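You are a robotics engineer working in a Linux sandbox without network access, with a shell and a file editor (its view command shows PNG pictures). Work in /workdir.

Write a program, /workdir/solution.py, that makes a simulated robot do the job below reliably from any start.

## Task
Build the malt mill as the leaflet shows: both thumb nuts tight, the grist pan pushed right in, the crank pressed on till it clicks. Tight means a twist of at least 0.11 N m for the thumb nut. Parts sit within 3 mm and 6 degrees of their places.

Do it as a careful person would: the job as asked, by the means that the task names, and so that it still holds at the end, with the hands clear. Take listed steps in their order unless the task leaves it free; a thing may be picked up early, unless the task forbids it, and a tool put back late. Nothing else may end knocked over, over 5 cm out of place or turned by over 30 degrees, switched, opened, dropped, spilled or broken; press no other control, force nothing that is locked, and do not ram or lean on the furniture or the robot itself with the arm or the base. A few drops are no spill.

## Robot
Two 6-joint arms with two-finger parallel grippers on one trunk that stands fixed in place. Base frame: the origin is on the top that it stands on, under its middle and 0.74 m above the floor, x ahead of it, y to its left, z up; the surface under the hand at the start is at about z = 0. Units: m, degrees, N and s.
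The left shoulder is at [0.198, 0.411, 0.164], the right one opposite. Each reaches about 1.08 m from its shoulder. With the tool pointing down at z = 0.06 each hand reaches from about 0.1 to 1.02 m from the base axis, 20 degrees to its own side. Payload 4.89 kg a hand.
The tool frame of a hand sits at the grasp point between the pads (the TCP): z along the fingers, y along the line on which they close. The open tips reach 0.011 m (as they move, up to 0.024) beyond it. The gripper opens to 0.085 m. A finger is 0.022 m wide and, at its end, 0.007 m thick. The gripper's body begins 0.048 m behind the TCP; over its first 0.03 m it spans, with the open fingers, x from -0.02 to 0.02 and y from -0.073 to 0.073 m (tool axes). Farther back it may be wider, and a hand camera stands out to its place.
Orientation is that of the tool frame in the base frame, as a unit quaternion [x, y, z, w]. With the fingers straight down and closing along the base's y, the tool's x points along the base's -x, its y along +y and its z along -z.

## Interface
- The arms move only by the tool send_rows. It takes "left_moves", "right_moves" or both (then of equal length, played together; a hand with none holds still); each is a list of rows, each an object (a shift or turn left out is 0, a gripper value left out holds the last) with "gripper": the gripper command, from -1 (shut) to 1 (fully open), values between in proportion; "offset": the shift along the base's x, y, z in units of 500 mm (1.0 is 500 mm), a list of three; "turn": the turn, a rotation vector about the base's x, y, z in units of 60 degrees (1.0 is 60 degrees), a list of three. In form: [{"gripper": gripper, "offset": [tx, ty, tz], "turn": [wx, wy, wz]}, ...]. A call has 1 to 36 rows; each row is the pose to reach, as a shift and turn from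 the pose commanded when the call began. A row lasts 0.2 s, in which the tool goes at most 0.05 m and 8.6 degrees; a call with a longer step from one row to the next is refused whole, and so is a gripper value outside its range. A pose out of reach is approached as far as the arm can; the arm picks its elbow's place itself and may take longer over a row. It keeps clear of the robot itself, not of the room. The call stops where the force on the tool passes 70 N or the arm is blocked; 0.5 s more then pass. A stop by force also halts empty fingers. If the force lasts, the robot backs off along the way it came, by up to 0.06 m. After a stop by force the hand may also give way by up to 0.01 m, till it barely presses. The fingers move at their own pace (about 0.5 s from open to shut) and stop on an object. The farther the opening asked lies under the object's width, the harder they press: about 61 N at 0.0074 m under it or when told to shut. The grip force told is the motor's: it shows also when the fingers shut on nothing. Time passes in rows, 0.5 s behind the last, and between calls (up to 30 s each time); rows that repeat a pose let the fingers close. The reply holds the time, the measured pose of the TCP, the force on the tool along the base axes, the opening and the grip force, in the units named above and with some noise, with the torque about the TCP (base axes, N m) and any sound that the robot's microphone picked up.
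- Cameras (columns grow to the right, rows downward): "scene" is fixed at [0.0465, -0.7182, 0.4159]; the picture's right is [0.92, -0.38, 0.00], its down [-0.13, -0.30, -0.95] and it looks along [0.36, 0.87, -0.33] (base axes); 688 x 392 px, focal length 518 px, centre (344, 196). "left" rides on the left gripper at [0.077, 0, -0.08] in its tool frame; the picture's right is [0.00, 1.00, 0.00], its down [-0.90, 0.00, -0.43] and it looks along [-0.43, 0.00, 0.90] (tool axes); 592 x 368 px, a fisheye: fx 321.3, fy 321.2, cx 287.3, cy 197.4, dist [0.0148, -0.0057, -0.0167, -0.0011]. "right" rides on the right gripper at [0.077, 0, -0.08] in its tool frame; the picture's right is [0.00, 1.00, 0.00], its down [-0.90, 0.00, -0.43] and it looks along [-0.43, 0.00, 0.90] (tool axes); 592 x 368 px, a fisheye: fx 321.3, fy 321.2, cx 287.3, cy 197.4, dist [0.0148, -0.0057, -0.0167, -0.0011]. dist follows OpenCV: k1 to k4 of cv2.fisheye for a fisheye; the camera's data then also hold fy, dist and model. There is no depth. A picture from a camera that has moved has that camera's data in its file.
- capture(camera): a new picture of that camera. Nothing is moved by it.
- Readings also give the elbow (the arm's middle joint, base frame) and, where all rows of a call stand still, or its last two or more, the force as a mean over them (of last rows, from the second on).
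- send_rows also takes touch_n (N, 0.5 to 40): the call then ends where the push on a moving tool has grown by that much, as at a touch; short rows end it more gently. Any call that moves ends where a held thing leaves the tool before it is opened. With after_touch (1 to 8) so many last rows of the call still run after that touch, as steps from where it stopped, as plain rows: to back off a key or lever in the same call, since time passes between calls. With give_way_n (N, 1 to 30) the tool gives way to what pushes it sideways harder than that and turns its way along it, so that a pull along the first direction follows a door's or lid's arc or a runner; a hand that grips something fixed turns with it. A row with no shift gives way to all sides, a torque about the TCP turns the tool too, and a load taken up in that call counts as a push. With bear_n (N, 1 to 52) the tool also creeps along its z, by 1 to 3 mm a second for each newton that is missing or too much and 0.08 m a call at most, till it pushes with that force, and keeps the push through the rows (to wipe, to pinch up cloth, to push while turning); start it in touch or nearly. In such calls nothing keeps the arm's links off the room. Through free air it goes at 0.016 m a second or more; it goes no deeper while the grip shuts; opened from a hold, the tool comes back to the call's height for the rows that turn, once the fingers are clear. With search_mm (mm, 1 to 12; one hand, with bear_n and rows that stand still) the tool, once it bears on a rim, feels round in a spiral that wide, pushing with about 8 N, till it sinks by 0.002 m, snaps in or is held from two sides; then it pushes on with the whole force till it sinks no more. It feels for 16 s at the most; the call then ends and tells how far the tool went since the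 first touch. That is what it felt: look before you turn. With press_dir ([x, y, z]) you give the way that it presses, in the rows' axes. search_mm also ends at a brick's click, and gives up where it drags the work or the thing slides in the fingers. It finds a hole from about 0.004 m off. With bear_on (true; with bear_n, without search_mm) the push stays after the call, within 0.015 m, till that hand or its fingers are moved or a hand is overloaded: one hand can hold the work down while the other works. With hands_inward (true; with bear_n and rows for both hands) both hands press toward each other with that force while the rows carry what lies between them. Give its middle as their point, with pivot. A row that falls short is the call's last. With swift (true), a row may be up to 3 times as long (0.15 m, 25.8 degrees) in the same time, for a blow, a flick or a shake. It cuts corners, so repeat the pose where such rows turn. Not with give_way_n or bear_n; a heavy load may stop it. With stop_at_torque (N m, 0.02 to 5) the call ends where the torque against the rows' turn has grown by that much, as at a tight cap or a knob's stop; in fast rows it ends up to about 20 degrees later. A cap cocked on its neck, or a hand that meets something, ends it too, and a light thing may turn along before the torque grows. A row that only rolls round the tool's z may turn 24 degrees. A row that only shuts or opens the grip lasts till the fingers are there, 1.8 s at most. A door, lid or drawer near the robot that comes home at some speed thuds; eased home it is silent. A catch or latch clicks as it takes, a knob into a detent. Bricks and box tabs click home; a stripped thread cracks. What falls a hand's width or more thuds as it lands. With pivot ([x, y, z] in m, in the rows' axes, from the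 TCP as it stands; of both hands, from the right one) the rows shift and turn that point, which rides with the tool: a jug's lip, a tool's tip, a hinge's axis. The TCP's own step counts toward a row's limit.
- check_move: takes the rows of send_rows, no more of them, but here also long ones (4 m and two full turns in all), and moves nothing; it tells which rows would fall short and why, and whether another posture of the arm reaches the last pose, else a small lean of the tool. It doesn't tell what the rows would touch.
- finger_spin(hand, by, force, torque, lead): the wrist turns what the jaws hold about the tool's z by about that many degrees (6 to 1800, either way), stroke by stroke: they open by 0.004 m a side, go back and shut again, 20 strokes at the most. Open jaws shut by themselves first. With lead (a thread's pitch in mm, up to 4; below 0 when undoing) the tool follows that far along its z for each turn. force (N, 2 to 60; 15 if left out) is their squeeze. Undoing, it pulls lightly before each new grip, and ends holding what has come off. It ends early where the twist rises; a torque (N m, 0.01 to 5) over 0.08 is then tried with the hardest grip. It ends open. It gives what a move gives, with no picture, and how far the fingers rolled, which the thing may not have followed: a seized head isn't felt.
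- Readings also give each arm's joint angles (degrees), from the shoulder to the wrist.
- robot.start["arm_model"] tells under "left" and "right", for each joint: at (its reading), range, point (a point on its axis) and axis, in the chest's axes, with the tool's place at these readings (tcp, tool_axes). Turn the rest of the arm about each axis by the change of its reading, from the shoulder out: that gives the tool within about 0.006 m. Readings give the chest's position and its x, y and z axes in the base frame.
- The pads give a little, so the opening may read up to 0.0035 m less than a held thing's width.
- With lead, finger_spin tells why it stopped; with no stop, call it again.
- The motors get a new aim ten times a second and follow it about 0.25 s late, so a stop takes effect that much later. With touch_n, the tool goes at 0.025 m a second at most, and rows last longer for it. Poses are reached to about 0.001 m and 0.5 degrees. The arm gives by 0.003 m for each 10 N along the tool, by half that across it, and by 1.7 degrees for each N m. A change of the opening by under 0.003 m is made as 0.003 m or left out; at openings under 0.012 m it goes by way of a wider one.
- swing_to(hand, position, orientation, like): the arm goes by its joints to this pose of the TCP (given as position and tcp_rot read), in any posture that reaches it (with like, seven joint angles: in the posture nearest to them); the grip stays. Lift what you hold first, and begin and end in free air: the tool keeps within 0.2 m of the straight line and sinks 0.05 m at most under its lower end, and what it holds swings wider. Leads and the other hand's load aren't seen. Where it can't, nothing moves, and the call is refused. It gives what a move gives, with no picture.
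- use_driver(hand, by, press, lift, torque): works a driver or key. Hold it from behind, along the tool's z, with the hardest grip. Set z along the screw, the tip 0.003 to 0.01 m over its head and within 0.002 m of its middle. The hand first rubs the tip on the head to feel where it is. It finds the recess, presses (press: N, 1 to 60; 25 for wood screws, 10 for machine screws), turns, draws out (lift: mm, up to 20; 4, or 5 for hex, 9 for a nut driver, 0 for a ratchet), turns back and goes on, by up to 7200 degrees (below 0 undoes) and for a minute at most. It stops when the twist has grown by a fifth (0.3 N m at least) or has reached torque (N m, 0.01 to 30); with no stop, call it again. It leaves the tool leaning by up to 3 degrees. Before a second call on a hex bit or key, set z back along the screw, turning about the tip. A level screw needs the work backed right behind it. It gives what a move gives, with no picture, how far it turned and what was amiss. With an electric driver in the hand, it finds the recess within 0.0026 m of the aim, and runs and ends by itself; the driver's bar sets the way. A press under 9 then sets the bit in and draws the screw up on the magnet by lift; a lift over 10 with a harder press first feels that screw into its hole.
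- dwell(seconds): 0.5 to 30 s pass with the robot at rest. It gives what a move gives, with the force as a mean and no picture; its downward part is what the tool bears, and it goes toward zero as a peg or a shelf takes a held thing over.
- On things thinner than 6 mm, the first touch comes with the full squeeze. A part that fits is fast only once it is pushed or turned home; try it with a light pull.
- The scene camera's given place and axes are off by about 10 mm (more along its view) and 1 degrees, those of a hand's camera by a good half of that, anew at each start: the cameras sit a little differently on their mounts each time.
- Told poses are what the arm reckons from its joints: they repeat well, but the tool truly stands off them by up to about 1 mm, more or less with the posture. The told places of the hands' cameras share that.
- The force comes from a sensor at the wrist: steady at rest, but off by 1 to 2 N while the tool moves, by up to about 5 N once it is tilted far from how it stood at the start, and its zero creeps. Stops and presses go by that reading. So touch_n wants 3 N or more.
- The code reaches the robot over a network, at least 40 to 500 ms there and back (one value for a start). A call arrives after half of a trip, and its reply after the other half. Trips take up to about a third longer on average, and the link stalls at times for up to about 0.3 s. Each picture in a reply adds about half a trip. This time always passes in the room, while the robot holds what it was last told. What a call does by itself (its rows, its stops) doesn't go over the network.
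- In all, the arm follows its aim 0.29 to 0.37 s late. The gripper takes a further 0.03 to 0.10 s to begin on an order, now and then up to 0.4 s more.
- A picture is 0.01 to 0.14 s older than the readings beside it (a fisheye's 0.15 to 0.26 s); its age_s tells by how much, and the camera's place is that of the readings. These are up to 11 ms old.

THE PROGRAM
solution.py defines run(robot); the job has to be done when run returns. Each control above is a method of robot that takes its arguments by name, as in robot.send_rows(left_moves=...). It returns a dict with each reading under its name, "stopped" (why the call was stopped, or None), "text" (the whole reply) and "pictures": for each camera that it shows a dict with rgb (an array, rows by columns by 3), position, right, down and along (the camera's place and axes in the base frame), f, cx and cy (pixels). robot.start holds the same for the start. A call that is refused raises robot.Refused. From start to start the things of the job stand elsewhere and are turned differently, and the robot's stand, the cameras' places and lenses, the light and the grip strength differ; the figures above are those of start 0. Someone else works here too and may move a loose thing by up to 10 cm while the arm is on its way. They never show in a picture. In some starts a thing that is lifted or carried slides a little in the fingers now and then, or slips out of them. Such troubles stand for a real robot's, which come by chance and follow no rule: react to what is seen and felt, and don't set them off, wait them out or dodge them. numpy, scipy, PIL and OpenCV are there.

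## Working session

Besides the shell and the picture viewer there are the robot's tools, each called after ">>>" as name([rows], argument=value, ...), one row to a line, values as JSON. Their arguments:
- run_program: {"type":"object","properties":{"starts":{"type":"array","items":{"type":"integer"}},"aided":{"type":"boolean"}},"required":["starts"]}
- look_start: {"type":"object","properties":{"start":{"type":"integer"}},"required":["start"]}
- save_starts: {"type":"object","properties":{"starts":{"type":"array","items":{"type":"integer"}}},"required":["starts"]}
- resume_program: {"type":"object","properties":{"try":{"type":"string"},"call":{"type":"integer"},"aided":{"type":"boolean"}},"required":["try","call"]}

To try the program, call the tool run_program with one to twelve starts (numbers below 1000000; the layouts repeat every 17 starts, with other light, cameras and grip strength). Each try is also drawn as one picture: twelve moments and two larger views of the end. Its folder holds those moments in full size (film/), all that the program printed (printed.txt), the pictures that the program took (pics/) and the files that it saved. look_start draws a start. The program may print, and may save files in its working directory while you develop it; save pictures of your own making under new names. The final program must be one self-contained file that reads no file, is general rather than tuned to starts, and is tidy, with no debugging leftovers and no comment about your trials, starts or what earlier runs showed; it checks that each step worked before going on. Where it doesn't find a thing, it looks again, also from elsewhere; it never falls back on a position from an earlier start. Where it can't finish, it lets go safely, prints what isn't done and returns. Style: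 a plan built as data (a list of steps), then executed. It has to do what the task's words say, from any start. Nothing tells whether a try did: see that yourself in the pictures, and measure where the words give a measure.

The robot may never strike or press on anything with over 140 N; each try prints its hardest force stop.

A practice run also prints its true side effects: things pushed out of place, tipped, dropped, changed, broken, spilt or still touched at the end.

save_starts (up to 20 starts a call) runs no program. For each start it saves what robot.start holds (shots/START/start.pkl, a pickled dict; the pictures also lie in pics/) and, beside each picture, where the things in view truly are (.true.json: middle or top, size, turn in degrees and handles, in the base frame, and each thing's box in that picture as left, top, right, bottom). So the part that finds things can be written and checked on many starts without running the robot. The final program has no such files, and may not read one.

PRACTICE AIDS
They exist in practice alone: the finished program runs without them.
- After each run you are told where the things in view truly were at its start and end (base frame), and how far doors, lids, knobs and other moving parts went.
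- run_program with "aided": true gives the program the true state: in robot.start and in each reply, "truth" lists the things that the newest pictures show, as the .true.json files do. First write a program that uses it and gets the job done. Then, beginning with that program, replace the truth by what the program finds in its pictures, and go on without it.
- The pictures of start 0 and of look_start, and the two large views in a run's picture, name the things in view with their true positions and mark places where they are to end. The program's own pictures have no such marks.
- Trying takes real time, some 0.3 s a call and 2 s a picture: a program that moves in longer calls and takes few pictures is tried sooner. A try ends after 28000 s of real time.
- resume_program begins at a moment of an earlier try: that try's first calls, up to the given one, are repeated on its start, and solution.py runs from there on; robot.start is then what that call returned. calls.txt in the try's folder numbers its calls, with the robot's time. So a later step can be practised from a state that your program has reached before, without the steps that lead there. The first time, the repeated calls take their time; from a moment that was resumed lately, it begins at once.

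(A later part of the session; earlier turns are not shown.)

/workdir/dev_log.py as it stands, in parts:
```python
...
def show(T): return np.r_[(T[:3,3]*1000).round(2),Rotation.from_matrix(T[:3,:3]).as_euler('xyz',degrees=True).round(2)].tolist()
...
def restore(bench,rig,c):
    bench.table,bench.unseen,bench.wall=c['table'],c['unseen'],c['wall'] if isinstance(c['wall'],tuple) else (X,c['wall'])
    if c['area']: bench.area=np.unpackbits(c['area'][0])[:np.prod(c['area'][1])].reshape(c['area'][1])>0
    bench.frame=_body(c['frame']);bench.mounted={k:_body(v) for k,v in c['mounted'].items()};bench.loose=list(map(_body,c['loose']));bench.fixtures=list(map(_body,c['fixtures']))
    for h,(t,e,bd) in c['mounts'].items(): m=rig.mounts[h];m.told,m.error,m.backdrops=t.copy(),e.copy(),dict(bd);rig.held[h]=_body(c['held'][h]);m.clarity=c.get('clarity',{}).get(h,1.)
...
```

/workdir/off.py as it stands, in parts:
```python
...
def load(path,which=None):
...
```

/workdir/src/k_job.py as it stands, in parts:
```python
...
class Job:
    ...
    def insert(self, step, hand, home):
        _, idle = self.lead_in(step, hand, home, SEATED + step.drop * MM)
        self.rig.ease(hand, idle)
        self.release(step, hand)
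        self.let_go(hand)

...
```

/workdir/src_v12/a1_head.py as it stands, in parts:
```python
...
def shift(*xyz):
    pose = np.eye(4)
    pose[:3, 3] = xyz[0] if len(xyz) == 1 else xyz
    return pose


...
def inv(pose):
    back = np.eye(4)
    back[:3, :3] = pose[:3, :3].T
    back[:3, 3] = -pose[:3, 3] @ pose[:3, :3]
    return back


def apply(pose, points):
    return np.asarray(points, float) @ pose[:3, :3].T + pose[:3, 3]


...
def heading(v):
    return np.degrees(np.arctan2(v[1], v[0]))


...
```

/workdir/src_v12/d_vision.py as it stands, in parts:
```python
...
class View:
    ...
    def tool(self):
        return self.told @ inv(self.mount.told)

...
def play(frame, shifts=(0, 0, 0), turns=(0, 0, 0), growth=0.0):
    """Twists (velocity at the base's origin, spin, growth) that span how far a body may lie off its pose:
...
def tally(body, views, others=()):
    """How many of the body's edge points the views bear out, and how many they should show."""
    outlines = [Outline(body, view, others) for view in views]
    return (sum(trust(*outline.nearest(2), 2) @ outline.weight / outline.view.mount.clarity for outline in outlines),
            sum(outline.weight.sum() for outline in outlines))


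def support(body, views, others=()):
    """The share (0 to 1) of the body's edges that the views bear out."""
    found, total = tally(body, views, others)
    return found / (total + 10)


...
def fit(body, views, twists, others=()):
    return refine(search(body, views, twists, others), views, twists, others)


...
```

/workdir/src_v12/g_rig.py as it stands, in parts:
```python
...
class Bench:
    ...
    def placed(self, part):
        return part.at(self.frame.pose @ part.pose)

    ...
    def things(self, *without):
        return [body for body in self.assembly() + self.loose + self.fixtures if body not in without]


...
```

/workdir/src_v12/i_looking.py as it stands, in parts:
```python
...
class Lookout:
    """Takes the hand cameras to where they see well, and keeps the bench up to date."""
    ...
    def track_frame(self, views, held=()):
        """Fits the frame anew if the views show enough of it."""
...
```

```bash
cd /workdir && cat dev_log.py dev_run.py && cat insp.py | head -40
```

```text
import pickle, time, traceback, warnings
warnings.filterwarnings('ignore','Gimbal')
LOG=[];TRACE=[];CHECK=[];T0=time.time();NCALL=[0]
def show(T): return np.r_[(T[:3,3]*1000).round(2),Rotation.from_matrix(T[:3,:3]).as_euler('xyz',degrees=True).round(2)].tolist()
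KNOWN=('position','tcp_rot','contact_force','ft_torque','finger_gap','gripper_force','joint angles','elbow','mean force','chest','joints allow','arm_model','pictures','truth','stops so far','taken','head pan','since the first touch')
def _fmt(x):
    if isinstance(x,(float,np.floating,np.ndarray)): return str(np.round(x,3).tolist())
    if isinstance(x,(list,tuple)): return '['+','.join(_fmt(y) for y in x)+']'
    return str(x)
def note(*a): TRACE.append('   # '+' '.join(map(_fmt,a)))
def _plain(b): return None if b is None else (b.kind,b.pose.copy(),b.scale)
def _body(p): return None if p is None else MAST if p[0]=='mast' else Body(CRADLE if p[0]=='cradle' else SHAPES[p[0]],p[1].copy(),p[2],p[0])
def dump(job):
    b=job.bench
    return dict(table=b.table,unseen=b.unseen,wall=b.wall,area=None if b.area is None else (np.packbits(b.area),b.area.shape),frame=_plain(b.frame),mounted={k:_plain(v) for k,v in b.mounted.items()},loose=[_plain(x) for x in b.loose],fixtures=[_plain(x) for x in b.fixtures],held={h:_plain(x) for h,x in job.rig.held.items()},mounts={h:(m.told.copy(),m.error.copy(),dict(m.backdrops)) for h,m in job.rig.mounts.items()},clarity={h:m.clarity for h,m in job.rig.mounts.items()})
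def restore(bench,rig,c):
    bench.table,bench.unseen,bench.wall=c['table'],c['unseen'],c['wall'] if isinstance(c['wall'],tuple) else (X,c['wall'])
    if c['area']: bench.area=np.unpackbits(c['area'][0])[:np.prod(c['area'][1])].reshape(c['area'][1])>0
    bench.frame=_body(c['frame']);bench.mounted={k:_body(v) for k,v in c['mounted'].items()};bench.loose=list(map(_body,c['loose']));bench.fixtures=list(map(_body,c['fixtures']))
    for h,(t,e,bd) in c['mounts'].items(): m=rig.mounts[h];m.told,m.error,m.backdrops=t.copy(),e.copy(),dict(bd);rig.held[h]=_body(c['held'][h]);m.clarity=c.get('clarity',{}).get(h,1.)
def checkpoint(job,name,setback=None):
    CHECK.append(dict(dump(job),state={k:v for k,v in job.rig.state.items() if k not in('pictures','truth','text','arm_model')},failed=list(job.planner.failed),name=name,call=NCALL[0],setback=setback and (type(setback).__name__,str(setback),getattr(setback,'kind',None),getattr(setback,'place',None))));TAG[0]=name
    return f'cp{len(CHECK)-1} call {NCALL[0]} real {time.time()-T0:.0f}'
def _wrap(job):
    rig=job.rig;inner=rig.call
    def call(control,**a):
        try: rep=inner(control,**a)
        except Slip: rep={k:v for k,v in rig.state.items() if 'stopped in' not in k and 'out of reach' not in k};TRACE.append('SLIP');record(control,a,rep);raise
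        record(control,a,rep);return rep
    def record(control,a,rep):
        NCALL[0]+=1;n=NCALL[0]
        if control=='capture':
            pic=dict(rep['pictures'][a['camera']]);pic['png']=cv2.imencode('.png',pic.pop('rgb'))[1].tobytes()
            LOG.append(dict(cam=a['camera'],pic=pic,tag=TAG[0],state={k:v for k,v in rig.state.items() if k not in('pictures','truth','text','arm_model')},truth=rep.get('truth'),job=dict(dump(job),area=None)))
            TRACE.append(f"{n} capture {a['camera']} [{len(LOG)-1}]")
        else:
            hs=[h for h in HANDS if h+'_moves' in a or a.get('hand')==h] or HANDS
            o={k:(len(v) if k.endswith('moves') else np.round(v,3).tolist() if isinstance(v,(list,float)) else v) for k,v in a.items()}
            x={k:v for k,v in rep.items() if not any(w in k for w in KNOWN) and k not in('t','text','stopped')}
            TRACE.append(f"{n} t{rep['t']} {control if control!='send_rows' else ''} {o} "+' '.join(f"{(np.array(rep[h+'_position'])*1e3).round(1).tolist()} F{rep[h+'_contact_force']} gap{rep[h+'_finger_gap']*1e3:.1f} g{rep[h+'_gripper_force']}" for h in hs)+(f" STOP {rep['stopped'][:110]}" if rep['stopped'] and not x else '')+(f' {x}' if x else ''))
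    rig.call=call
TAG=[''];JOBS=[]
def _save(robot):
    pickle.dump(dict(start={k:v for k,v in robot.start.items()},log=LOG,check=CHECK,end=dump(JOBS[0])),open('log.pkl','wb'))
    open('trace.txt','w').write('\n'.join(TRACE)+'\n');print('real %.0f'%(time.time()-T0))
def truth_bodies(truth,s=None):
    out=[]
    if s is None: s=[t for t in truth if t['name']=='mill frame'][0]['size'][0]/.1553
    for t in truth:
        n=t['name'];c=np.array(t['centre']);y=t['yaw'];foot=t['foot_top_z'][0]
        k={'mill frame':'frame','bronze bearing':'bearing','malt hopper':'hopper','grist pan':'pan','mill crank':'crank'}.get(n,n)
        if k not in SHAPES: continue
        T=shift(c[0],c[1],foot)@turn(Z,y);sc=s
        if k=='pan':T=T@shift(0,.0108*s,0)
        if 'roller' in k:T=shift(c)@turn(Z,y-90)@shift(-.013*s*(k[0]=='d'),0,0)
        if k=='crank':T=shift(c)@turn(Z,y-90)@shift(-.0366*s,-.033*s,0)@turn(X,90)
        if k=='leaflet':sc=t['size'][0]/.430;T=T@shift(0,-.0996*sc,0)
        out.append(Body(SHAPES[k],T,sc,k))
    return out
_run,_init,_persist=run,Job.__init__,Job.persist
RESUME=None;UNTIL=None
def _new(self,robot):
    global RESUME
    if robot.start['t']<1: RESUME=None
    if RESUME:
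        D=pickle.load(open(f'/workdir/runs/{RESUME[0]}/log.pkl','rb'));st=dict(D['start']);st.update({k:v for k,v in robot.start.items() if k!='pictures'});robot.start=st
    _init(self,robot);_wrap(self);JOBS.append(self)
    if RESUME:
        c=D['check'][RESUME[1]];restore(self.bench,self.rig,c);self.skip=c['name'];self.pending=c['setback'];NCALL[0]=c['call'];self.rig.call('dwell',seconds=.5)
def _pers(self,name,attempt):
    if getattr(self,'skip',name)!=name: return True
    self.__dict__.pop('skip',None);p=self.__dict__.pop('pending',None)
    if name==UNTIL: return False
    if p:
        todo=[Lost(*p[1:]) if p[0]=='Lost' else Setback(p[1])]
        def again():
            if todo: raise todo.pop()
            return attempt()
        return _persist(self,name,again)
    return _persist(self,name,attempt)
Job.__init__,Job.persist=_new,_pers
def run(robot):
    try: _run(robot)
    except Exception: print(traceback.format_exc()[-1500:])
    _save(robot)
# insp.py RUNPREFIX.. : every logged inspection against the truth -> insp.pkl
import sys,pickle,glob,re,numpy as np
from scipy.spatial.transform import Rotation as R
N={'bearing':'bronze bearing','hopper':'malt hopper','pan':'grist pan','crank':'mill crank'}
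out=[]
for run in sorted(sum([glob.glob(f'/workdir/runs/{a}*') for a in sys.argv[1:]],[])):
    try: D=pickle.load(open(run+'/log.pkl','rb'))
    except Exception: continue
    pics=[]
    for l in open(run+'/trace.txt'):
        if ' capture ' in l: pics.append(int(l.split('[')[1].split(']')[0]))
        m=re.match(r'   # inspected ([a-z ]+) (\[[^]]*\])',l)
        if m:
            k=m[1];p=np.array(eval(m[2]));z=R.from_euler('xyz',p[3:],degrees=True).as_matrix()[2,2]
            T=[t for i in pics[-2:] for t in D['log'][i]['truth'] or [] if t['name']==N.get(k,k)]
            if not T: continue
            t=min(T,key=lambda t:np.linalg.norm(np.array(t['centre'])*1e3-p[:3]))
            out.append(dict(run=run.split('/')[-1],kind=k,pose=p,pics=pics[-3:],tilt=np.degrees(np.arccos(np.clip(z,-1,1))),truth=t))
pickle.dump(out,open('/workdir/insp.pkl','wb'))
import collections
for k in sorted({o['kind'] for o in out}):
    print(k,dict(collections.Counter((int(round(o['tilt']/30)*30),int(round(o['truth']['tilt']/30)*30)) for o in out if o['kind']==k)))
```

```bash
cd /workdir && cat src/j_planning.py
```

```text
# ---------------------------------------------------------------- choosing what to do

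MOST_TILT = 62
EASY_STEP, EASY_TRANSFER = 4.5, 9.0
LIFT, SKIM = 0.03, 0.003
ELBOW_ROOM = 0.018  # any nearer to itself, the robot may decline to go
SWING = np.array([(bearing, *PARKINGS[0, 1:]) for bearing in range(-150, 21, 5)])
STILL, BACK_OFF, RETREAT = np.eye(4), shift(0, 0, -APPROACH), shift(0, 0, -0.035)
PINCHES = np.array([turn(Z, yaw) @ DOWN @ turn(Y, lean) for yaw in range(0, 360, 15) for lean in range(-60, 61, 15)])
FINGERTIP = DOWN @ shift(0, 0, -tip_reach(0))
BACKSTOPS = [np.array([shift(0, y, 0) @ turn(Y, -lean) @ turn(X, side) @ spin @ FINGERTIP
                       for y, lean, side, spin in itertools.product(*choices, HALF_TURN)])
             for choices in [((0,), (20, 32, 45), (0, -25, 25)), ((0, -0.018), (6, 14), (0, -25, 25, -45, 45))]]
POKES = np.array([turn(X, lean) @ turn(Y, side) @ turn(Z, spin) @ FINGERTIP
                  for lean in (15, 30, 45) for side in LEANS for spin in range(0, 360, 45)])


def at_seat(step, scale):
    return Body(SHAPES[step.kind], shift(np.array(step.seat) * MM * scale), scale, step.kind)


def alike(part):
    """The poses in which a part stands just as it does."""
    return [part.pose @ symmetry for symmetry in SYMMETRIES[part.kind]]


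def grips(part, poses):
    """Tool poses (grasps x poses) for a part at each of the poses."""
    return np.array(poses)[None] @ np.array([grasp.tool for grasp in grasps_of(part.kind, part.scale)])[:, None]


def fewest(bodies, suffice):
    """Those of the bodies, the first ones preferred, that are needed to suffice; none if all of them don't."""
    if not suffice(bodies):
        return []
    for body in reversed(bodies):
        rest = [kept for kept in bodies if kept is not body]
        bodies = rest if rest and suffice(rest) else bodies
    return bodies


@dataclass
class Transfer:
    """A way to take a part and put it down: the hand, the grasp, and the part's pose before and after.
    With no step, the part is put down on the table. A dragged one isn't lifted at all."""
    hand: str
    grasp: Grasp
    part: Body
    source: np.ndarray
    target: np.ndarray
    cost: float
    step: Step = None
    dragged: bool = False


class Planner:
    """Rates grasps and places. Its tables of costs run over hands, a part's grasps and the part's poses."""

    def __init__(self, rig, bench, backstops=tuple(BACKSTOPS)):
        self.rig, self.bench, self.backstops = rig, bench, backstops
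        self.failed = []

    def room(self, hand, tools, gap, things, beside=None):
        """What it costs to stand at each of the tool poses: more where the hand has failed, infinite where it can't."""
        beside = self.rig.parkings[other(hand)] if beside is None else beside
        joints = self.rig.arms[hand].solve(tools)
        joints[tilt(tools) > MOST_TILT] = np.nan
        free = self.rig.clearance(hand, joints, gap, things=things, beside=beside, fine=4, least=0.002)
        costs = (tilt(tools) / 30) ** 2 + 0.01 / (abs(free) + 0.004) + (joints[:, 5] / 170) ** 8
        tight = (free > 0) & (free < ELBOW_ROOM)
        if tight.any():
            costs[tight] += 200 * np.maximum(0, ELBOW_ROOM - self.rig.off_itself(hand, joints[tight], beside=beside))
        for failed_hand, pose in self.failed:
            off = (tools - pose) ** 2
            near = np.exp(-off[:, :3, 3].sum(1) / 0.08 ** 2) * (failed_hand == hand)
            turned = off[:, :3, :3].sum((1, 2))
            costs += near * (0.4 + np.exp(-turned / 0.6) + np.exp(-turned / 0.03))
        return np.where(free > 0, costs, np.inf)

    def rate(self, part, poses, ways, gap_for, things, allowed=True):
        """The costs of holding a part at the poses. The tool should also get through each of the ways: a move in
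        the base's axes, a move in its own, and what it costs if it can't."""
        tools = grips(part, poses)
        widths = np.array([grasp.width for grasp in grasps_of(part.kind, part.scale)])[:, None]
        costs = np.where(allowed, np.zeros((len(HANDS), *tools.shape[:2])), np.inf)
        for (hand, cost), width in itertools.product(zip(HANDS, costs), np.unique(widths)):
            for k, (outer, inner, most) in enumerate([(STILL, STILL, np.inf), *ways]):
                live = np.isfinite(cost) & (widths == width)
                if live.any():
                    there = self.room(hand, outer @ tools[live] @ inner, gap_for(width), things)
                    cost[live] += np.minimum(most, there * (0.4 / len(ways) if k else 1))
        return costs

    def taking(self, part, poses, lift=LIFT, without=()):
        ways = [(STILL, BACK_OFF, np.inf), (shift(0, 0, lift), STILL, 3)]
        margin = 0.0 if self.bench.on_frame(part.at(poses[0])) else 0.0025
        things = [body if body.kind == "cradle" else replace(body, margin=margin) for body in self.bench.things(part, *without)]
        eyes = (grips(part, poses) @ CAMERA)[..., :3, 3]
        blind = np.any([body.hides(eyes.reshape(-1, 3), part.at(poses[0]).middle, 0.002) for body in things], 0)
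        return self.rate(part, poses, ways, opening, things) + 1.5 * blind.reshape(eyes.shape[:2])

    def way_up(self, hand, lift):
        """The poses by which a hand lifts its load; close to the robot's body it first skims away from that."""
        rig, here, load = self.rig, self.rig.tool(hand), self.rig.held[hand]

        def room(way):
            joints = rig.arms[hand].solve(way)
            if rig.clearance(hand, joints).min() < -0.002:
                return -1.0
            return np.minimum(ELBOW_ROOM, rig.off_itself(hand, joints, load)).mean()

        ways = [straight(here, shift(0, 0, lift) @ here)]
        if room(ways[0]) < 0.99 * ELBOW_ROOM:
            skims = [by_way_of([here, shift(aside + 0.006 * Z) @ here, shift(aside + lift * Z) @ here])
                     for aside in np.r_[0.05 * COMPASS, 0.025 * COMPASS]]
            ways += [way for way in skims if not load.grazes(way @ load.pose, self.bench.things(), 0.002)]
        return max(ways, key=room)

    def entry(self, step):
        return self.bench.frame.pose[:3, :3] @ step.entry * MM * self.bench.frame.scale

    def targets(self, step):
        seat = shift(0, 0, step.drop * MM) @ self.bench.placed(at_seat(step, self.bench.frame.scale)).pose
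        return [seat @ way for way in step.turns or SYMMETRIES[step.kind]]

    def has_way(self, step, target, without):
        """Whether the part itself gets to a target past all that stands round the mill, and can swing there."""
        seated, entry = self.bench.placed(at_seat(step, self.bench.frame.scale)), shift(self.entry(step)) @ target
        swing = [seated.pose, seated.pose @ inv(target) @ seated.pose] if step.turns else []
        around = [body for body in self.bench.loose + self.bench.fixtures + self.rig.feet if body not in without]
        return not seated.grazes(by_way_of([shift(0, 0, step.lift * MM) @ entry, entry, target, *swing], 0.02, 12), around, 0.004)

    def seating(self, step, part, without=()):
        entry, grasps = shift(self.entry(step)), grasps_of(part.kind, part.scale)
        ways = [(STILL, RETREAT, np.inf), (entry, STILL, np.inf),
                (shift(0, 0, step.lift * MM) @ entry, STILL if step.lift else BACK_OFF, np.inf)]
        if step.action == "screw":
            ways += [(STILL, turn(Z, angle), np.inf) for angle in (-60, 60, 110)]
        allowed = np.outer([grasp.mounts for grasp in grasps],
                           [self.has_way(step, target, [part, *without]) for target in self.targets(step)])
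        costs = self.rate(part, self.targets(step), ways, letting_go, self.bench.things(part, *without), allowed)
        if step.action == "press":
            for h, g, t in np.argwhere(np.isfinite(costs)):
                tool = self.targets(step)[t] @ grasps[g].tool
                costs[h, g, t] += 0.3 * self.backstop(HANDS[h], tool, [part, *without])[0]
        return costs

    def backstop(self, hand, tool, without=()):
        """The cost for the other hand to back the frame opposite the crank, and the pose from which it feels for it."""
        frame = self.bench.frame
        for backstops in self.backstops:
            poses = frame.pose @ shift(np.array([-0.068, -0.0151, 0.078]) * frame.scale - 0.016 * X) @ backstops
            ready = shift(-0.01 * frame.pose[:3, 0]) @ poses
            costs = np.maximum(*(self.room(other(hand), way, 0.0, self.bench.things(*without), self.rig.arms[hand].solve(tool))
                                 for way in (poses, ready)))
            if np.isfinite(costs).any():
                break
        return costs.min(), ready[costs.argmin()]

    def cheapest(self, part, sources, take, targets, put, step=None):
        """The cheapest transfer by two tables of costs, or None."""
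        grasps = grasps_of(part.kind, part.scale)
        total = take.min(2) + put.min(2) + [grasp.cost for grasp in grasps]
        h, g = np.unravel_index(total.argmin(), total.shape)
        if np.isfinite(total[h, g]):
            return Transfer(HANDS[h], grasps[g], part, sources[take[h, g].argmin()], targets[put[h, g].argmin()], total[h, g], step)
        return None

    def direct(self, step, part, without=()):
        sources = alike(part)
        return self.cheapest(part, sources, self.taking(part, sources, min(LIFT, step.lift * MM), without),
                             self.targets(step), self.seating(step, part, without), step)

    def free_spots(self, part, away_from):
        """A few roomy spots of the table near a part, well away from the given places."""
        bench = self.bench
        margin = cv2.distanceTransform(np.pad(bench.area, 1).astype(np.uint8), cv2.DIST_L2, 3)[1:-1, 1:-1] * CELL
        spots = np.insert(GRID[::8, ::8][margin[::8, ::8] > part.radius + 0.08], 2, bench.table, 1)
        room = np.min([body.clearance(spots + 0.01 * Z, np.full(len(spots), part.radius + 0.03))
                       for body in bench.things(part) + self.rig.plates], 0)
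        feet = cdist(spots[:, :2], [arm.base[:2] for arm in self.rig.arms.values()] + [(0, 0)]).min(1)
        cost = np.linalg.norm(spots - part.middle, axis=1) - 5 * room - 2 * np.minimum(feet, 0.3)
        cost[(room < -0.015) | (cdist(spots, np.reshape(away_from, (-1, 3))).min(1, initial=1) < 0.2 + part.radius)] = np.inf
        for _ in range(5):
            if np.isfinite(cost.min()):
                spot = spots[cost.argmin()]
                cost[np.linalg.norm(spots - spot, axis=1) < 0.1] = np.inf
                yield spot

    def set_aside(self, part, onward=None, away_from=()):
        """The transfer of a part to a free spot, in the pose from which it is best taken on to a place with the
        onward costs; where none serves for that yet, in one that is fewer flips from it."""
        sources = alike(part)
        take, best = self.taking(part, sources), None
        extra = np.array([grasp.cost for grasp in grasps_of(part.kind, part.scale)])
        rests = [rest for rest in RESTS if rest.kind == part.kind and not rest.support]
        for spot in self.free_spots(part, away_from) if np.isfinite(take).any() else ():
            for rest in rests:
                if best and rest.flips and best.cost < 30 + 20 * rest.flips:
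                    continue
                better = [pose for other_rest in rests if other_rest.flips < rest.flips for pose in alike(other_rest.body(spot, 0, part.scale))]
                righting = np.where(tilt(grips(part, better)).min(1) < 50, 0, np.inf) if better else np.inf
                for yaw in np.arange(0, rest.period, 30 + 15 * rest.flips):
                    targets = alike(rest.body(spot, yaw, part.scale))
                    there = self.taking(part, targets)
                    transfer = self.cheapest(part, sources, take, targets, there)
                    if transfer:
                        retaken = there.min(2) + extra
                        further = np.inf if onward is None else (retaken + onward.min(2)).min()
                        if onward is not None or rest.flips:
                            transfer.cost += min(further, 30 + 20 * rest.flips + min(10, (retaken + righting).min()))
                        best = transfer if best is None or transfer.cost < best.cost else best
            if best and best.cost < 2 * EASY_TRANSFER:
                break
        return best

    def pinches(self, part, points):
        """Grasps that take some points of a part across any direction in which the pads cover the two outermost."""
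        square = turn(Z, heading(part.pose[:3, abs(part.pose[2, :3]).round(1).argmin()]))
        for pinch, share in itertools.product(square @ PINCHES, (0.05, 0.2, 0.35, 0.5, 0.65, 0.8, 0.95)):
            axes = np.array([np.cross(pinch[:3, 1], Z), pinch[:3, 1], Z])
            along, across, up = axes @ points.T
            width, lowest = round(np.ptp(across), 3), max(self.bench.table + 0.002, up.max() - 0.018)
            tip = [along.min() + share * np.ptp(along), across.min() + width / 2, lowest + 0.011 * abs(pinch[2, 0])] @ axes
            x, y, z = ((points - tip) @ pinch[:3, :3]).T
            covered = y[(abs(x) < 0.010) & (z < -0.001)]
            if width < 0.07 and len(covered) and np.ptp(covered) > width - 0.002:
                tool = shift(tip) @ pinch @ shift(0, 0, -tip_reach(0.012))
                cost = 3 * abs(share - 0.5) + 50 * width + 40 * np.linalg.norm((tip - part.middle)[:2])
                yield Grasp(inv(part.pose) @ tool, max(0.013, width + 0.006), cost, False)

    def drag_targets(self, part):
        """The best few poses that a part could slide to, where it can be taken or at least has more room."""
        things = self.bench.things(part) + self.rig.feet

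        def gaps(pose):
            points = part.at(pose).feelers
            return np.r_[[body.clearance(points, np.zeros(len(points))).min() for body in things], self.bench.off_wall(points).min() / 2]

        def cost(pose):
            return min(10, self.taking(part, alike(part.at(pose))).min()) - np.log(0.01 + np.clip(gaps(pose), -0.009, 0.06)).sum()

        least, now = np.minimum(gaps(part.pose), 2 * MM) - 2 * MM, cost(part.pose)
        poses = [shift(far * aside + MM * Z) @ part.pose for aside in COMPASS for far in (0.03, 0.06, 0.1)]
        rated = [(cost(pose) + 5 * apart(part.pose, pose)[0], k) for k, pose in enumerate(poses)
                 if all((gaps(way) > least).all() for way in straight(part.pose, pose, 0.01))
                 and not any(body.hides(part.at(pose).middle[None], part.middle, 0).any() for body in things)]
        return [poses[k] for there, k in sorted(rated)[:6] if there < now]

    def drag(self, part):
        """A transfer that draws a part out of a tight spot, or None. A large part may be pinched by any of its pieces."""
        things, shape, holds = self.bench.things(part), part.shape, []
        pieces = [shape.points, *(shape.outlines if part.radius > 0.05 else ())]
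        grasps = [grasp for points in pieces for grasp in self.pinches(part, part.world(points))]
        for hand, width in itertools.product(HANDS, {grasp.width for grasp in grasps}):
            some = [grasp for grasp in grasps if grasp.width == width]
            tools = part.pose @ np.array([grasp.tool for grasp in some])
            costs = self.room(hand, tools, width, [*things, part]) + 0.2 * self.room(hand, tools @ BACK_OFF, width, things)
            holds += [(cost + grasp.cost, hand, grasp) for cost, grasp in zip(costs, some) if np.isfinite(cost)]
        holds.sort(key=lambda hold: hold[0])
        for target, (cost, hand, grasp) in itertools.product(self.drag_targets(part) if holds else (), holds[:40]):
            if np.isfinite(self.room(hand, straight(part.pose, target, 0.02) @ grasp.tool, grasp.width, things)).all():
                return Transfer(hand, grasp, part, part.pose, target, cost, dragged=True)
        return None

    def roomiest(self, ways, gap, things):
        """The hand, the number and the cost of that tool pose in each of the ways which has the most room in all."""
        costs = np.array([sum(self.room(hand, way, gap, things) for way in ways) for hand in HANDS])
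        h, k = np.unravel_index(costs.argmin(), costs.shape)
        if np.isinf(costs[h, k]):
            raise Setback("no hand gets at the part")
        return HANDS[h], k, costs[h, k]

    def poke(self, step, part):
        """A transfer in which the shut fingers push the pan home by its knob."""
        tools, target = shift(np.array([0, -0.075, 0.019]) * part.scale - 0.018 * Y) @ POKES, self.targets(step)[0]
        ways = (part.pose @ tools @ RETREAT, part.pose @ tools, target @ shift(0.012 * Y) @ tools)
        hand, k, cost = self.roomiest(ways, 0.0, self.bench.things(part))
        return Transfer(hand, Grasp(tools[k], 0.0, 0.0, True), part, part.pose, target, cost, step, dragged=True)

    def resting_place(self, hand, held):
        """A pose on a free spot of the table in which a hand can put down what it holds."""
        part = held.at(self.rig.tool(hand) @ held.pose)
        poses = np.array([pose for spot in self.free_spots(part, ()) for rest in RESTS if rest.kind == part.kind and not rest.support
                          for yaw in range(0, 360, 45) for pose in alike(rest.body(spot, yaw, part.scale))]).reshape(-1, 4, 4)
        tools = poses @ inv(held.pose)
        costs = sum(self.room(hand, way, opening(self.rig.gap(hand)), self.bench.things())
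                    for way in (tools, tools @ RETREAT, shift(0, 0, LIFT) @ tools)) + 9 * (1 - poses[:, 2, 2])
        if not np.isfinite(costs).any():
            raise Setback(f"there is no place to put the {part.kind} down")
        return poses[costs.argmin()]

    def choose(self, step, part):
        """The next transfer for a step: of the part to its seat, of a thing out of the way, or of the part to a
        spot where it can be taken better."""
        direct = self.direct(step, part)
        if not step.lift:
            return direct or self.poke(step, part)
        if direct and direct.cost < EASY_TRANSFER:
            return direct
        there = part.at(self.targets(step)[0]).middle
        places = [there, there + self.entry(step), part.middle]
        neighbours = sorted((cdist([body.middle], places).min() - body.radius, k) for k, body in enumerate(self.bench.loose))
        neighbours = [self.bench.loose[k] for gap, k in neighbours if gap < 0.14 and self.bench.loose[k] is not part][:6]
        onward, blockers = self.seating(step, part), []
        if np.isinf(onward).all():
            loose = [body for body in self.bench.loose if body is not part]
            blockers = fewest(loose, lambda without: np.isfinite(self.seating(step, part, without)).any())
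        elif direct is None:
            blockers = fewest(neighbours, partial(self.direct, step, part))
        for aside in filter(None, (self.set_aside(body, away_from=places) for body in blockers)):
            return aside
        relay = self.set_aside(part, onward) if np.isfinite(onward).any() else None
        if relay and (direct is None or relay.cost < direct.cost):
            return relay
        transfer = direct or (None if self.bench.on_frame(part) else self.drag(part))
        transfer = transfer or next(filter(None, (self.set_aside(body, away_from=places) for body in neighbours)), None)
        if transfer is None:
            raise Setback(f"no grasp fits the {part.kind}")
        return transfer

    # -------- where the frame should stand

    def strain(self, frame, most=np.inf):
        """The cost of the most awkward step with the frame standing there; it stops counting at the most.
        It is high where the mill would keep a shoulder from swinging round."""
        worst, fixtures = 0.0, [replace(body, margin=0.012) for body in self.bench.fixtures]
        built = replace(self.bench, frame=frame, mounted={step.name: at_seat(step, frame.scale) for step in PLAN})
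        swept = np.vstack([self.rig.robot_spheres(hand, joints)[FOOT:UPPER] for hand in HANDS for joints in SWING])
        if min(body.clearance(swept[:, :3], swept[:, 3]).min() for body in built.assembly()) < 0.013:
            worst = 3 * EASY_STEP
        for k, step in reversed(list(enumerate(PLAN))):
            if worst >= most:
                break
            mounted = {before.name: at_seat(before, frame.scale) for before in PLAN[:k] if before.final}
            planner = Planner(self.rig, replace(self.bench, frame=frame, mounted=mounted, loose=[], fixtures=fixtures), BACKSTOPS[:1])
            costs = planner.seating(step, at_seat(step, frame.scale))
            tools = np.array([grasp.tool for grasp in grasps_of(step.kind, frame.scale)])
            for rest in RESTS:
                if rest.kind == step.kind and not rest.flips and not rest.rare:
                    worst = max(worst, costs[:, tilt(rest.body((0, 0, 0), 0, 1.0).pose @ tools) < MOST_TILT].min())
        return worst

    def slides(self):
        """Poses that the frame could slide to, the handiest first, each with the loose parts in its way."""
        bench, frame = self.bench, self.bench.frame
        feet = [cv2.convexHull((circle(2, 0, 80)[:, :2] + arm.base[:2] / MM).astype(np.float32)) for arm in self.rig.arms.values()]
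        outlines = [footprint(body) for body in bench.loose + bench.fixtures] + feet

        def crowding(pose):
            outline = footprint(replace(frame, pose=pose, scale=1.15 * frame.scale))
            return np.array([cv2.intersectConvexConvex(outline, neighbour)[0] for neighbour in outlines])

        crowded, found = crowding(frame.pose), []
        for x, y, yaw in itertools.product(np.arange(-6, 7) * 0.025, np.arange(-6, 7) * 0.025, range(-90, 91, 15)):
            pose = nudge(frame.pose, np.array([x, y, 0, 0, 0, np.radians(yaw)]))
            hit = crowding(pose) > 0
            if not hit[len(bench.loose):].any() and pose[0, 3] > 0.1 and bench.off_wall(pose[:3, 3]) > 0.14:
                hit |= (np.array([crowding(way) for way in straight(frame.pose, pose, 0.02, 10)]) > crowded + 1).any(0)
                if not hit[len(bench.loose):].any():
                    found.append((np.hypot(x, y) + 0.0012 * abs(yaw) + 0.06 * hit.sum(), pose, list(itertools.compress(bench.loose, hit))))
        return [option[1:] for option in sorted(found, key=lambda option: option[0])]

    def frame_move(self):
        """The next transfer that brings the frame to where every step has room; None if it stands well."""
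        frame, best = self.bench.frame, None
        least = self.strain(frame)
        sources = alike(frame)
        for count, (pose, blockers) in enumerate(self.slides() if least > EASY_STEP else ()):
            strain = self.strain(frame.at(pose), least - 0.5)
            if strain < least - 0.5:
                targets = alike(frame.at(pose))
                take, put = (self.taking(frame, poses, SKIM, blockers) for poses in (sources, targets))
                transfers = [self.cheapest(frame, [sources[k]], take[..., [k]], [targets[k]], put[..., [k]]) for k in (0, 1)]
                transfer = min(filter(None, transfers), key=lambda option: option.cost, default=None)
                if transfer and blockers:
                    transfer = self.set_aside(blockers[0], away_from=[frame.middle, pose[:3, 3]])
                if transfer:
                    best, least = transfer, strain
            if least <= EASY_STEP or count > (40 if least < 2 * EASY_STEP else 500):
                break
        return best
```

```bash
cd /workdir && cat > panfit.py <<'EOF'
# panfit.py RUN.. : flat fits of the mounted pan against the truth
import sys; sys.path.insert(0,'/workdir')
from off import *
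rows=[]
for run in sorted(sum([glob.glob(f'/workdir/runs/{a}*') for a in sys.argv[1:]],[])):
    D=pickle.load(open(run+'/log.pkl','rb'))
    idx=[i for i,e in enumerate(D['log']) if 'grist pan right in' in e['job']['mounted']][:3]
    if not idx: continue
    idx=[i for k,i in enumerate(idx) if i==idx[0]+k]
    D,rig,V=load(run+'/log.pkl',idx);b=rig.bench
    restore(b,rig,D['log'][idx[0]]['job']);L=Lookout(rig)
    T=D['log'][idx[0]]['truth'];F=[t for t in T if t['name']=='mill frame'][0];P=[t for t in T if t['name']=='grist pan'][0]
    s=F['size'][0]/.1553;a=np.radians(F['yaw']);d=(np.array(P['centre'])-F['centre'])[:2]@np.array([[np.cos(a),-np.sin(a)],[np.sin(a),np.cos(a)]])*1e3+[0,10.2*s]
    out=f"{run[-11:]} true {d.round(1)} "
    for vs in ([V[idx[0]]],[V[i] for i in idx])[:1+(len(idx)>1)]:
        L.track_frame(vs);pan=b.placed(b.mounted['grist pan right in']);oth=[x for x in b.things() if x.kind!='pan']
        f=fit(pan,vs,play(pan.pose,(4,6,0),(0,0,3)),oth);e=show(inv(pan.pose)@f.pose)
        out+=f"| {len(vs)} fit {np.round([e[0],e[1],e[5]],1)} s{support(f,vs,oth):.2f} n{tally(f,vs,oth)[1]:.0f} "
        if len(vs)==1: rows.append([*d,e[0],e[1]])
    print(out)
r=np.array(rows);print((r[:,2:]-r[:,:2]).mean(0),(r[:,2:]-r[:,:2]).std(0))
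EOF
python panfit.py 044 045 046
```

```text
044_start61 true [0.1 0.2] | 1 fit [-1.6  0.7  0.5] s0.38 n91 
044_start62 true [-0.3 -1.5] | 1 fit [-1.1 -0.6  0.8] s0.29 n80 | 3 fit [ 0.2 -0.3 -0.4] s0.34 n273 
044_start63 true [-0.3 -1.5] | 1 fit [ 3.1  1.6 -2.6] s0.31 n76 
044_start64 true [ 0.2 -0.2] | 1 fit [-1.3  1.2  1.6] s0.29 n78 
044_start65 true [-0.7  0.4] | 1 fit [ 2.5  1.1 -2.2] s0.29 n85 
044_start66 true [ 0.3 -0.1] | 1 fit [-2.7  1.8  2.1] s0.28 n82 
044_start67 true [-1.  -1.5] | 1 fit [ 0.3 -1.3 -0.4] s0.30 n86 
044_start73 true [ 0.9 -0.2] | 1 fit [ 0.7 -3.7 -0.2] s0.26 n91 
045_start68 true [-0.1 -0. ] | 1 fit [ 2.8  1.3 -2.1] s0.34 n76 | 3 fit [ 0.  -0.2 -0.1] s0.41 n260 
045_start71 true [-0.  -0.2] | 1 fit [-2.1  1.4  1. ] s0.31 n90 
045_start74 true [-1.2 -0.6] | 1 fit [ 1.3  0.3 -1.1] s0.35 n72 
045_start75 true [ 1.8 -0.2] | 1 fit [ 3.8  0.6 -2.5] s0.29 n83 | 3 fit [ 1.4 -0.3 -0.7] s0.31 n267 
045_start76 true [ 0.8 -2. ] | 1 fit [-1.3  0.   1. ] s0.28 n83 | 3 fit [ 1.3 -1.2 -1.1] s0.38 n264 
045_start79 true [ 0.6 -0.3] | 1 fit [ 1.5 -0.6 -0.8] s0.33 n89 
045_start82 true [ 0.2 -0.2] | 1 fit [-1.9  0.   2. ] s0.33 n74 | 3 fit [-0.5 -0.   0.6] s0.29 n205 
045_start84 true [1.3 0.3] | 1 fit [-0.9  0.1  1.1] s0.29 n83 
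046_start69 true [-0.8 -0.9] | 1 fit [ 0.5 -0.3 -0.3] s0.27 n83 
046_start70 true [ 2.6 -0.6] | 1 fit [-0.5  0.8  1.8] s0.28 n89 | 3 fit [ 2.2  0.1 -0.2] s0.33 n256 
046_start72 true [-0.5 -0.1] | 1 fit [ 1.4  2.1 -2.1] s0.32 n89 
046_start77 true [ 1.1 -0.7] | 1 fit [-1.3  0.3  1.3] s0.35 n83 
046_start88 true [-1.2  0.4] | 1 fit [-0.4 -2.   0.4] s0.30 n91 | 3 fit [-1.1  0.4  0.4] s0.36 n272 
046_start92 true [ 2.7 -0.1] | 1 fit [-0.4  1.7  2.6] s0.30 n79 | 3 fit [ 2.1 -0.4  0.5] s0.29 n250 
[-0.18017286  0.74293154] [2.1789439  1.41502457]
```

```bash
cd /workdir && cat > panlat.py <<'EOF'
import sys; sys.path.insert(0,'/workdir')
from off import *
for run in sorted(sum([glob.glob(f'/workdir/runs/{a}*') for a in sys.argv[1:]],[])):
    D=pickle.load(open(run+'/log.pkl','rb'))
    idx=[i for i,e in enumerate(D['log']) if 'grist pan right in' in e['job']['mounted']][:1]
    if not idx: continue
    print(run[-11:])
    for i in range(idx[0]-3,idx[0]+1):
        e=D['log'][i];T=e['truth'];F=[t for t in T if t['name']=='mill frame'][0];P=[t for t in T if t['name']=='grist pan'][0]
        h=e['cam'];Fb=e['job']['frame'][1];tool=shift(e['state'][h+'_position']);tool[:3,:3]=Rotation.from_quat(e['state'][h+'_tcp_rot']).as_matrix()
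        t=inv(Fb)@tool;H=e['job']['held'][h]
        print('  ',i,h,'Ftrue',(apply(inv(Fb),np.array(F['centre']))[:2]*1e3).round(1),round((F['yaw']-heading(Fb[:3,0])+45)%90-45,1),'Ptrue',(apply(inv(Fb),np.array(P['centre']))[:2]*1e3).round(1),round((P['yaw']-heading(Fb[:3,0])+45)%90-45,1),'tool',(t[:2,3]*1e3).round(1),'close',t[:3,1].round(2),'held',H and np.round(show(t@H[1]),1)[[0,1,5]])
EOF
python panlat.py 046
```

```text
046_start69
   179 left Ftrue [-0.2  0.4] 0.0 Ptrue [ -0.1 -69.5] 0.0 tool [   0.3 -162. ] close [-1.   -0.01 -0.  ] held None
   180 left Ftrue [-0.2  0.4] 0.0 Ptrue [  1.3 -69.8] 0.0 tool [   1.1 -136.1] close [-1.    0.02  0.  ] held None
   181 left Ftrue [-0.2  0.4] 0.0 Ptrue [  1.3 -69.8] 0.0 tool [   1.1 -136.1] close [-1.    0.02  0.  ] held [  3.3 -57.4  -1.6]
   182 left Ftrue [-0.2 -0.3] -0.2 Ptrue [ -1.  -11.7] 0.8 tool [ -0.3 -93.2] close [-1. -0. -0.] held None
046_start70
   173 left Ftrue [-1.5  0.1] 0.3 Ptrue [  0.5 -67.9] -0.7 tool [   2.2 -160.2] close [-1.    0.    0.02] held None
   174 left Ftrue [-1.5  0.1] 0.3 Ptrue [  0.4 -66.9] 0.3 tool [   1.4 -131.7] close [-1.   -0.03  0.02] held None
   175 left Ftrue [-1.5  0.1] 0.3 Ptrue [  0.4 -66.9] 0.3 tool [   1.4 -131.7] close [-1.   -0.03  0.02] held [ -2.9 -53.7   2.2]
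   176 left Ftrue [-0.7 -0.2] -0.1 Ptrue [  1.9 -11.1] -0.1 tool [  0.7 -91.2] close [-1.    0.02 -0.01] held None
046_start72
   164 left Ftrue [-0.3  1.1] 0.4 Ptrue [  0.7 -70.9] 0.4 tool [   0.8 -164.4] close [-1.   -0.01 -0.02] held None
   165 left Ftrue [-0.3  1.1] 0.4 Ptrue [  1.7 -70.6] -0.6 tool [   0.  -137.9] close [-1.    0.04 -0.02] held None
   166 left Ftrue [-0.3  1.1] 0.4 Ptrue [  1.7 -70.6] -0.6 tool [   0.  -137.9] close [-1.    0.04 -0.02] held [  4.5 -56.8  -2.2]
   167 left Ftrue [-0.5  0.7] 0.4 Ptrue [-0.9 -9.7] 0.4 tool [ -1.5 -92.8] close [-1.  0. -0.] held None
046_start77
   183 right Ftrue [0.2 0.2] 0.0 Ptrue [ -0.2 -71.2] 0.0 tool [   1.  -161.8] close [-1.   -0.01 -0.  ] held None
   184 right Ftrue [0.2 0.2] 0.0 Ptrue [ -1.3 -70.4] 1.0 tool [   0.3 -135.3] close [-1.   -0.04  0.  ] held None
   185 right Ftrue [0.2 0.2] 0.0 Ptrue [ -1.3 -70.4] 1.0 tool [   0.3 -135.3] close [-1.   -0.04  0.  ] held [ -3.9 -58.2   3. ]
   186 right Ftrue [ 0.5 -0.4] 0.1 Ptrue [  1.7 -11.4] -0.9 tool [  0.5 -92.3] close [-1.    0.02  0.  ] held None
046_start88
   201 left Ftrue [0.7 0.9] 0.3 Ptrue [ -0.  -68.8] 0.3 tool [   1.3 -161.4] close [-1.   -0.01  0.  ] held None
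   202 left Ftrue [0.7 0.9] 0.3 Ptrue [ -1.4 -69. ] 0.3 tool [   0.7 -135.1] close [-1.   -0.02  0.  ] held None
   203 left Ftrue [0.7 0.9] 0.3 Ptrue [ -1.4 -69. ] 0.3 tool [   0.7 -135.1] close [-1.   -0.02  0.  ] held [ -0.3 -54.5   0.7]
   204 left Ftrue [0.7 0.2] 0.2 Ptrue [ -0.5 -10.1] 0.2 tool [  1.1 -92.7] close [-1.   -0.01 -0.  ] held None
046_start92
   216 left Ftrue [ 0.4 -0.7] 0.3 Ptrue [  1.1 -65. ] 0.3 tool [   0.6 -154.4] close [-1.    0.01  0.01] held None
   217 left Ftrue [ 0.4 -0.7] 0.3 Ptrue [  1.1 -65. ] 0.3 tool [   1.4 -127.5] close [-1.   -0.02  0.  ] held None
   218 left Ftrue [ 0.4 -0.7] 0.3 Ptrue [  1.1 -65. ] 0.3 tool [   1.4 -127.5] close [-1.   -0.02  0.  ] held [ -1.4 -52.7   1.8]
   219 left Ftrue [-0.5  0.6] -0.4 Ptrue [ 2.1 -9.3] -0.4 tool [ -0.4 -89.3] close [-1.    0.01 -0.  ] held None
```

```bash
cd /workdir && grep -n -A12 -E "^def (least_support|evidence|merit|gone)" src/h_finding.py | head -70; grep -n -A10 "def on_frame" src/*.py; cat src/f_grasps.py | sed -n 30,90p
```

```text
10:def least_support(kind):
11-    """The rollers are so shiny that few of their edges show."""
12-    return 0.15 if "roller" in kind else 0.25
13-
14-
15:def evidence(body, views, others):
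16-    return support(body, views, others) * (0.5 + fill(body, views)) / 1.5
17-
18-
19:def merit(body, views, others):
20-    """How many more of the body's edge points the views bear out than chance would."""
21-    found, total = tally(body, views, others)
22-    return found - 0.7 * least_support(body.kind) * total
23-
24-
25:def gone(body, views, others):
26-    """Whether views that should show a body well don't bear it out."""
27-    found, total = tally(body, views, others)
28-    least = 0.6 * least_support(body.kind)
29-    if total < 45 or found > 2 * least * total:
30-        return False
31-    body = fit(body, views, flat_play(body, 3, 3), others)
32-    return support(body, views, others) < least or fill(body, views) < 0.15
33-
34-
35-def within(area, point):
36-    return area[tuple(np.clip(((point[:2] - GRID[0, 0]) / CELL).round().astype(int), 0, np.array(area.shape) - 1))]
37-
src/g_rig.py:30:    def on_frame(self, part):
src/g_rig.py-31-        return part.world(part.shape.corners)[:, 2].min() > self.table + 0.012
src/g_rig.py-32-
src/g_rig.py-33-    def placed(self, part):
src/g_rig.py-34-        return part.at(self.frame.pose @ part.pose)
src/g_rig.py-35-
src/g_rig.py-36-    def assembly(self):
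src/g_rig.py-37-        return [self.frame, *map(self.placed, self.mounted.values())] if self.frame else []
src/g_rig.py-38-
src/g_rig.py-39-    def things(self, *without):
src/g_rig.py-40-        return [body for body in self.assembly() + self.loose + self.fixtures if body not in without]
    centre: tuple
    closing: np.ndarray
    width: float
    depths: tuple
    angles: tuple = tuple(range(-180, 180, 15))
    approach: np.ndarray = field(default_factory=lambda: -Z)
    cost: float = 0.0
    mounts: bool = True

    def grasps(self, scale):
        width = self.width * scale * MM
        for angle, (rank, depth), side in itertools.product(self.angles, enumerate(self.depths), (1, -1)):
            z = apply(turn(self.closing, angle), self.approach)
            tool = shift(np.array(self.centre) * scale * MM + z * (depth * MM - tip_reach(width)))
            tool[:3, :3] = np.c_[np.cross(side * self.closing, z), side * self.closing, z]
            yield Grasp(tool, width, self.cost + 0.5 * rank, self.mounts)


LEANS = (0, -20, 20, -40, 40)
HANDLES = {
    "frame": [Handle((0, 36.4, 80), Y, 12.5, (8,), (0,))],
    "bearing": [Handle((0, 0, 21), X, 15.4, (7, 2, -2)), Handle((0, 0, 16), Y, 19.4, (6, 1, -2), cost=1)],
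    "idle roller": [Handle((0, 0, 0), Y, 29.2, (4.5,), LEANS)],
    "drive roller": [Handle((1.5, 0, 0), Y, 29.2, (3.5,), LEANS)],
    "keeper bar": [Handle((0, 0, 15), X, 15.6, (1.5, -2, -5)), Handle((0, 0, 15), Y, 54, (3, -2), cost=1)],
    "thumb nut": [Handle((0, 0, 10.4), Y, 20.8, (5, 1), (0,)),
                  Handle((0, 0, 10.4), Y, 20.8, (5, 1, -2), tuple(range(15, 360, 15)), mounts=False),
                  Handle((0, 0, 10.4), Y, 20.8, (-2,), (0,), cost=1, mounts=False)],
    "crank": [Handle((17.2, 0, -26), X, 5.1, (7, 4), (-70, -90, -110, 70, 90, 110)),
              *(Handle(centre, Z, 21, (6, 2), LEANS, side * Y, 1, False)
                for centre in ((7, 0, 0), (38, 0, -66.1), (60, 0, -66.1)) for side in (1, -1)),
              Handle((43.9, 0, -66.1), X, 58.4, (5, 1), cost=1, mounts=False),
              Handle((10.2, 0, 0), X, 20.4, (5, 1), cost=1, mounts=False)],
    "hopper": [Handle((43.4, 0, 90), X, 2.8, (10,), LEANS),
               Handle((0, 55.4, 92.5), unit([0, 69.9, -52.5]), 2.9, (10,), LEANS, -unit([0, 52.5, 69.9]), 3),
               *(Handle((side * 28, 33.9, 12), Y, 2.7, (8,), (0, -30, 30, -45, 45, -60, 60, -90, 90), Z, 2, False)
                 for side in (1, -1))],
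    "pan": [Handle((0, -66, 24), X, 15, (3, 0), (*range(-60, 181, 15), 7.5, 22.5, 37.5)),
            Handle((0, -66, 23.8), Z, 16, (3, 0), approach=Y, cost=1, mounts=False),
            *(Handle((side * 23, -52, 32), Y, 2.4, (9,), LEANS, cost=1) for side in (1, -1)),
            *(Handle((side * 42.2, 0, 32), X, 2.2, (9,), LEANS, cost=1) for side in (1, -1))]}
CRANK_HANDLE = Handle((56, 0, -66.1), Y, 20.6, (5,), (0, -15, -30, -45, 15, 30, 45))

HALF_TURN = [np.eye(4), turn(Z, 180)]
ROLLS = [turn(X, angle) for angle in (0, -14, 14, -28, 28)]
SYMMETRIES = {"frame": HALF_TURN, "bearing": HALF_TURN, "keeper bar": HALF_TURN, "hopper": HALF_TURN,
              "drive roller": ROLLS, "idle roller": [a @ b for a in HALF_TURN for b in ROLLS],
              "crank": [np.eye(4)], "pan": [np.eye(4)], "thumb nut": [turn(Z, angle) for angle in range(0, 360, 30)]}


@cache
def grasps_of(kind, scale):
    """All grasps of a part in which the open hand stays clear of the part itself."""
    part = Body(SHAPES[kind], np.eye(4), scale)

    def fits(grasp):
        spheres = hand_spheres(opening(grasp.width))
        return part.clearance(apply(grasp.tool, spheres[:, :3]), spheres[:, 3]).min() > MM

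    return [grasp for handle in HANDLES[kind] for grasp in handle.grasps(scale) if fits(grasp)]
```

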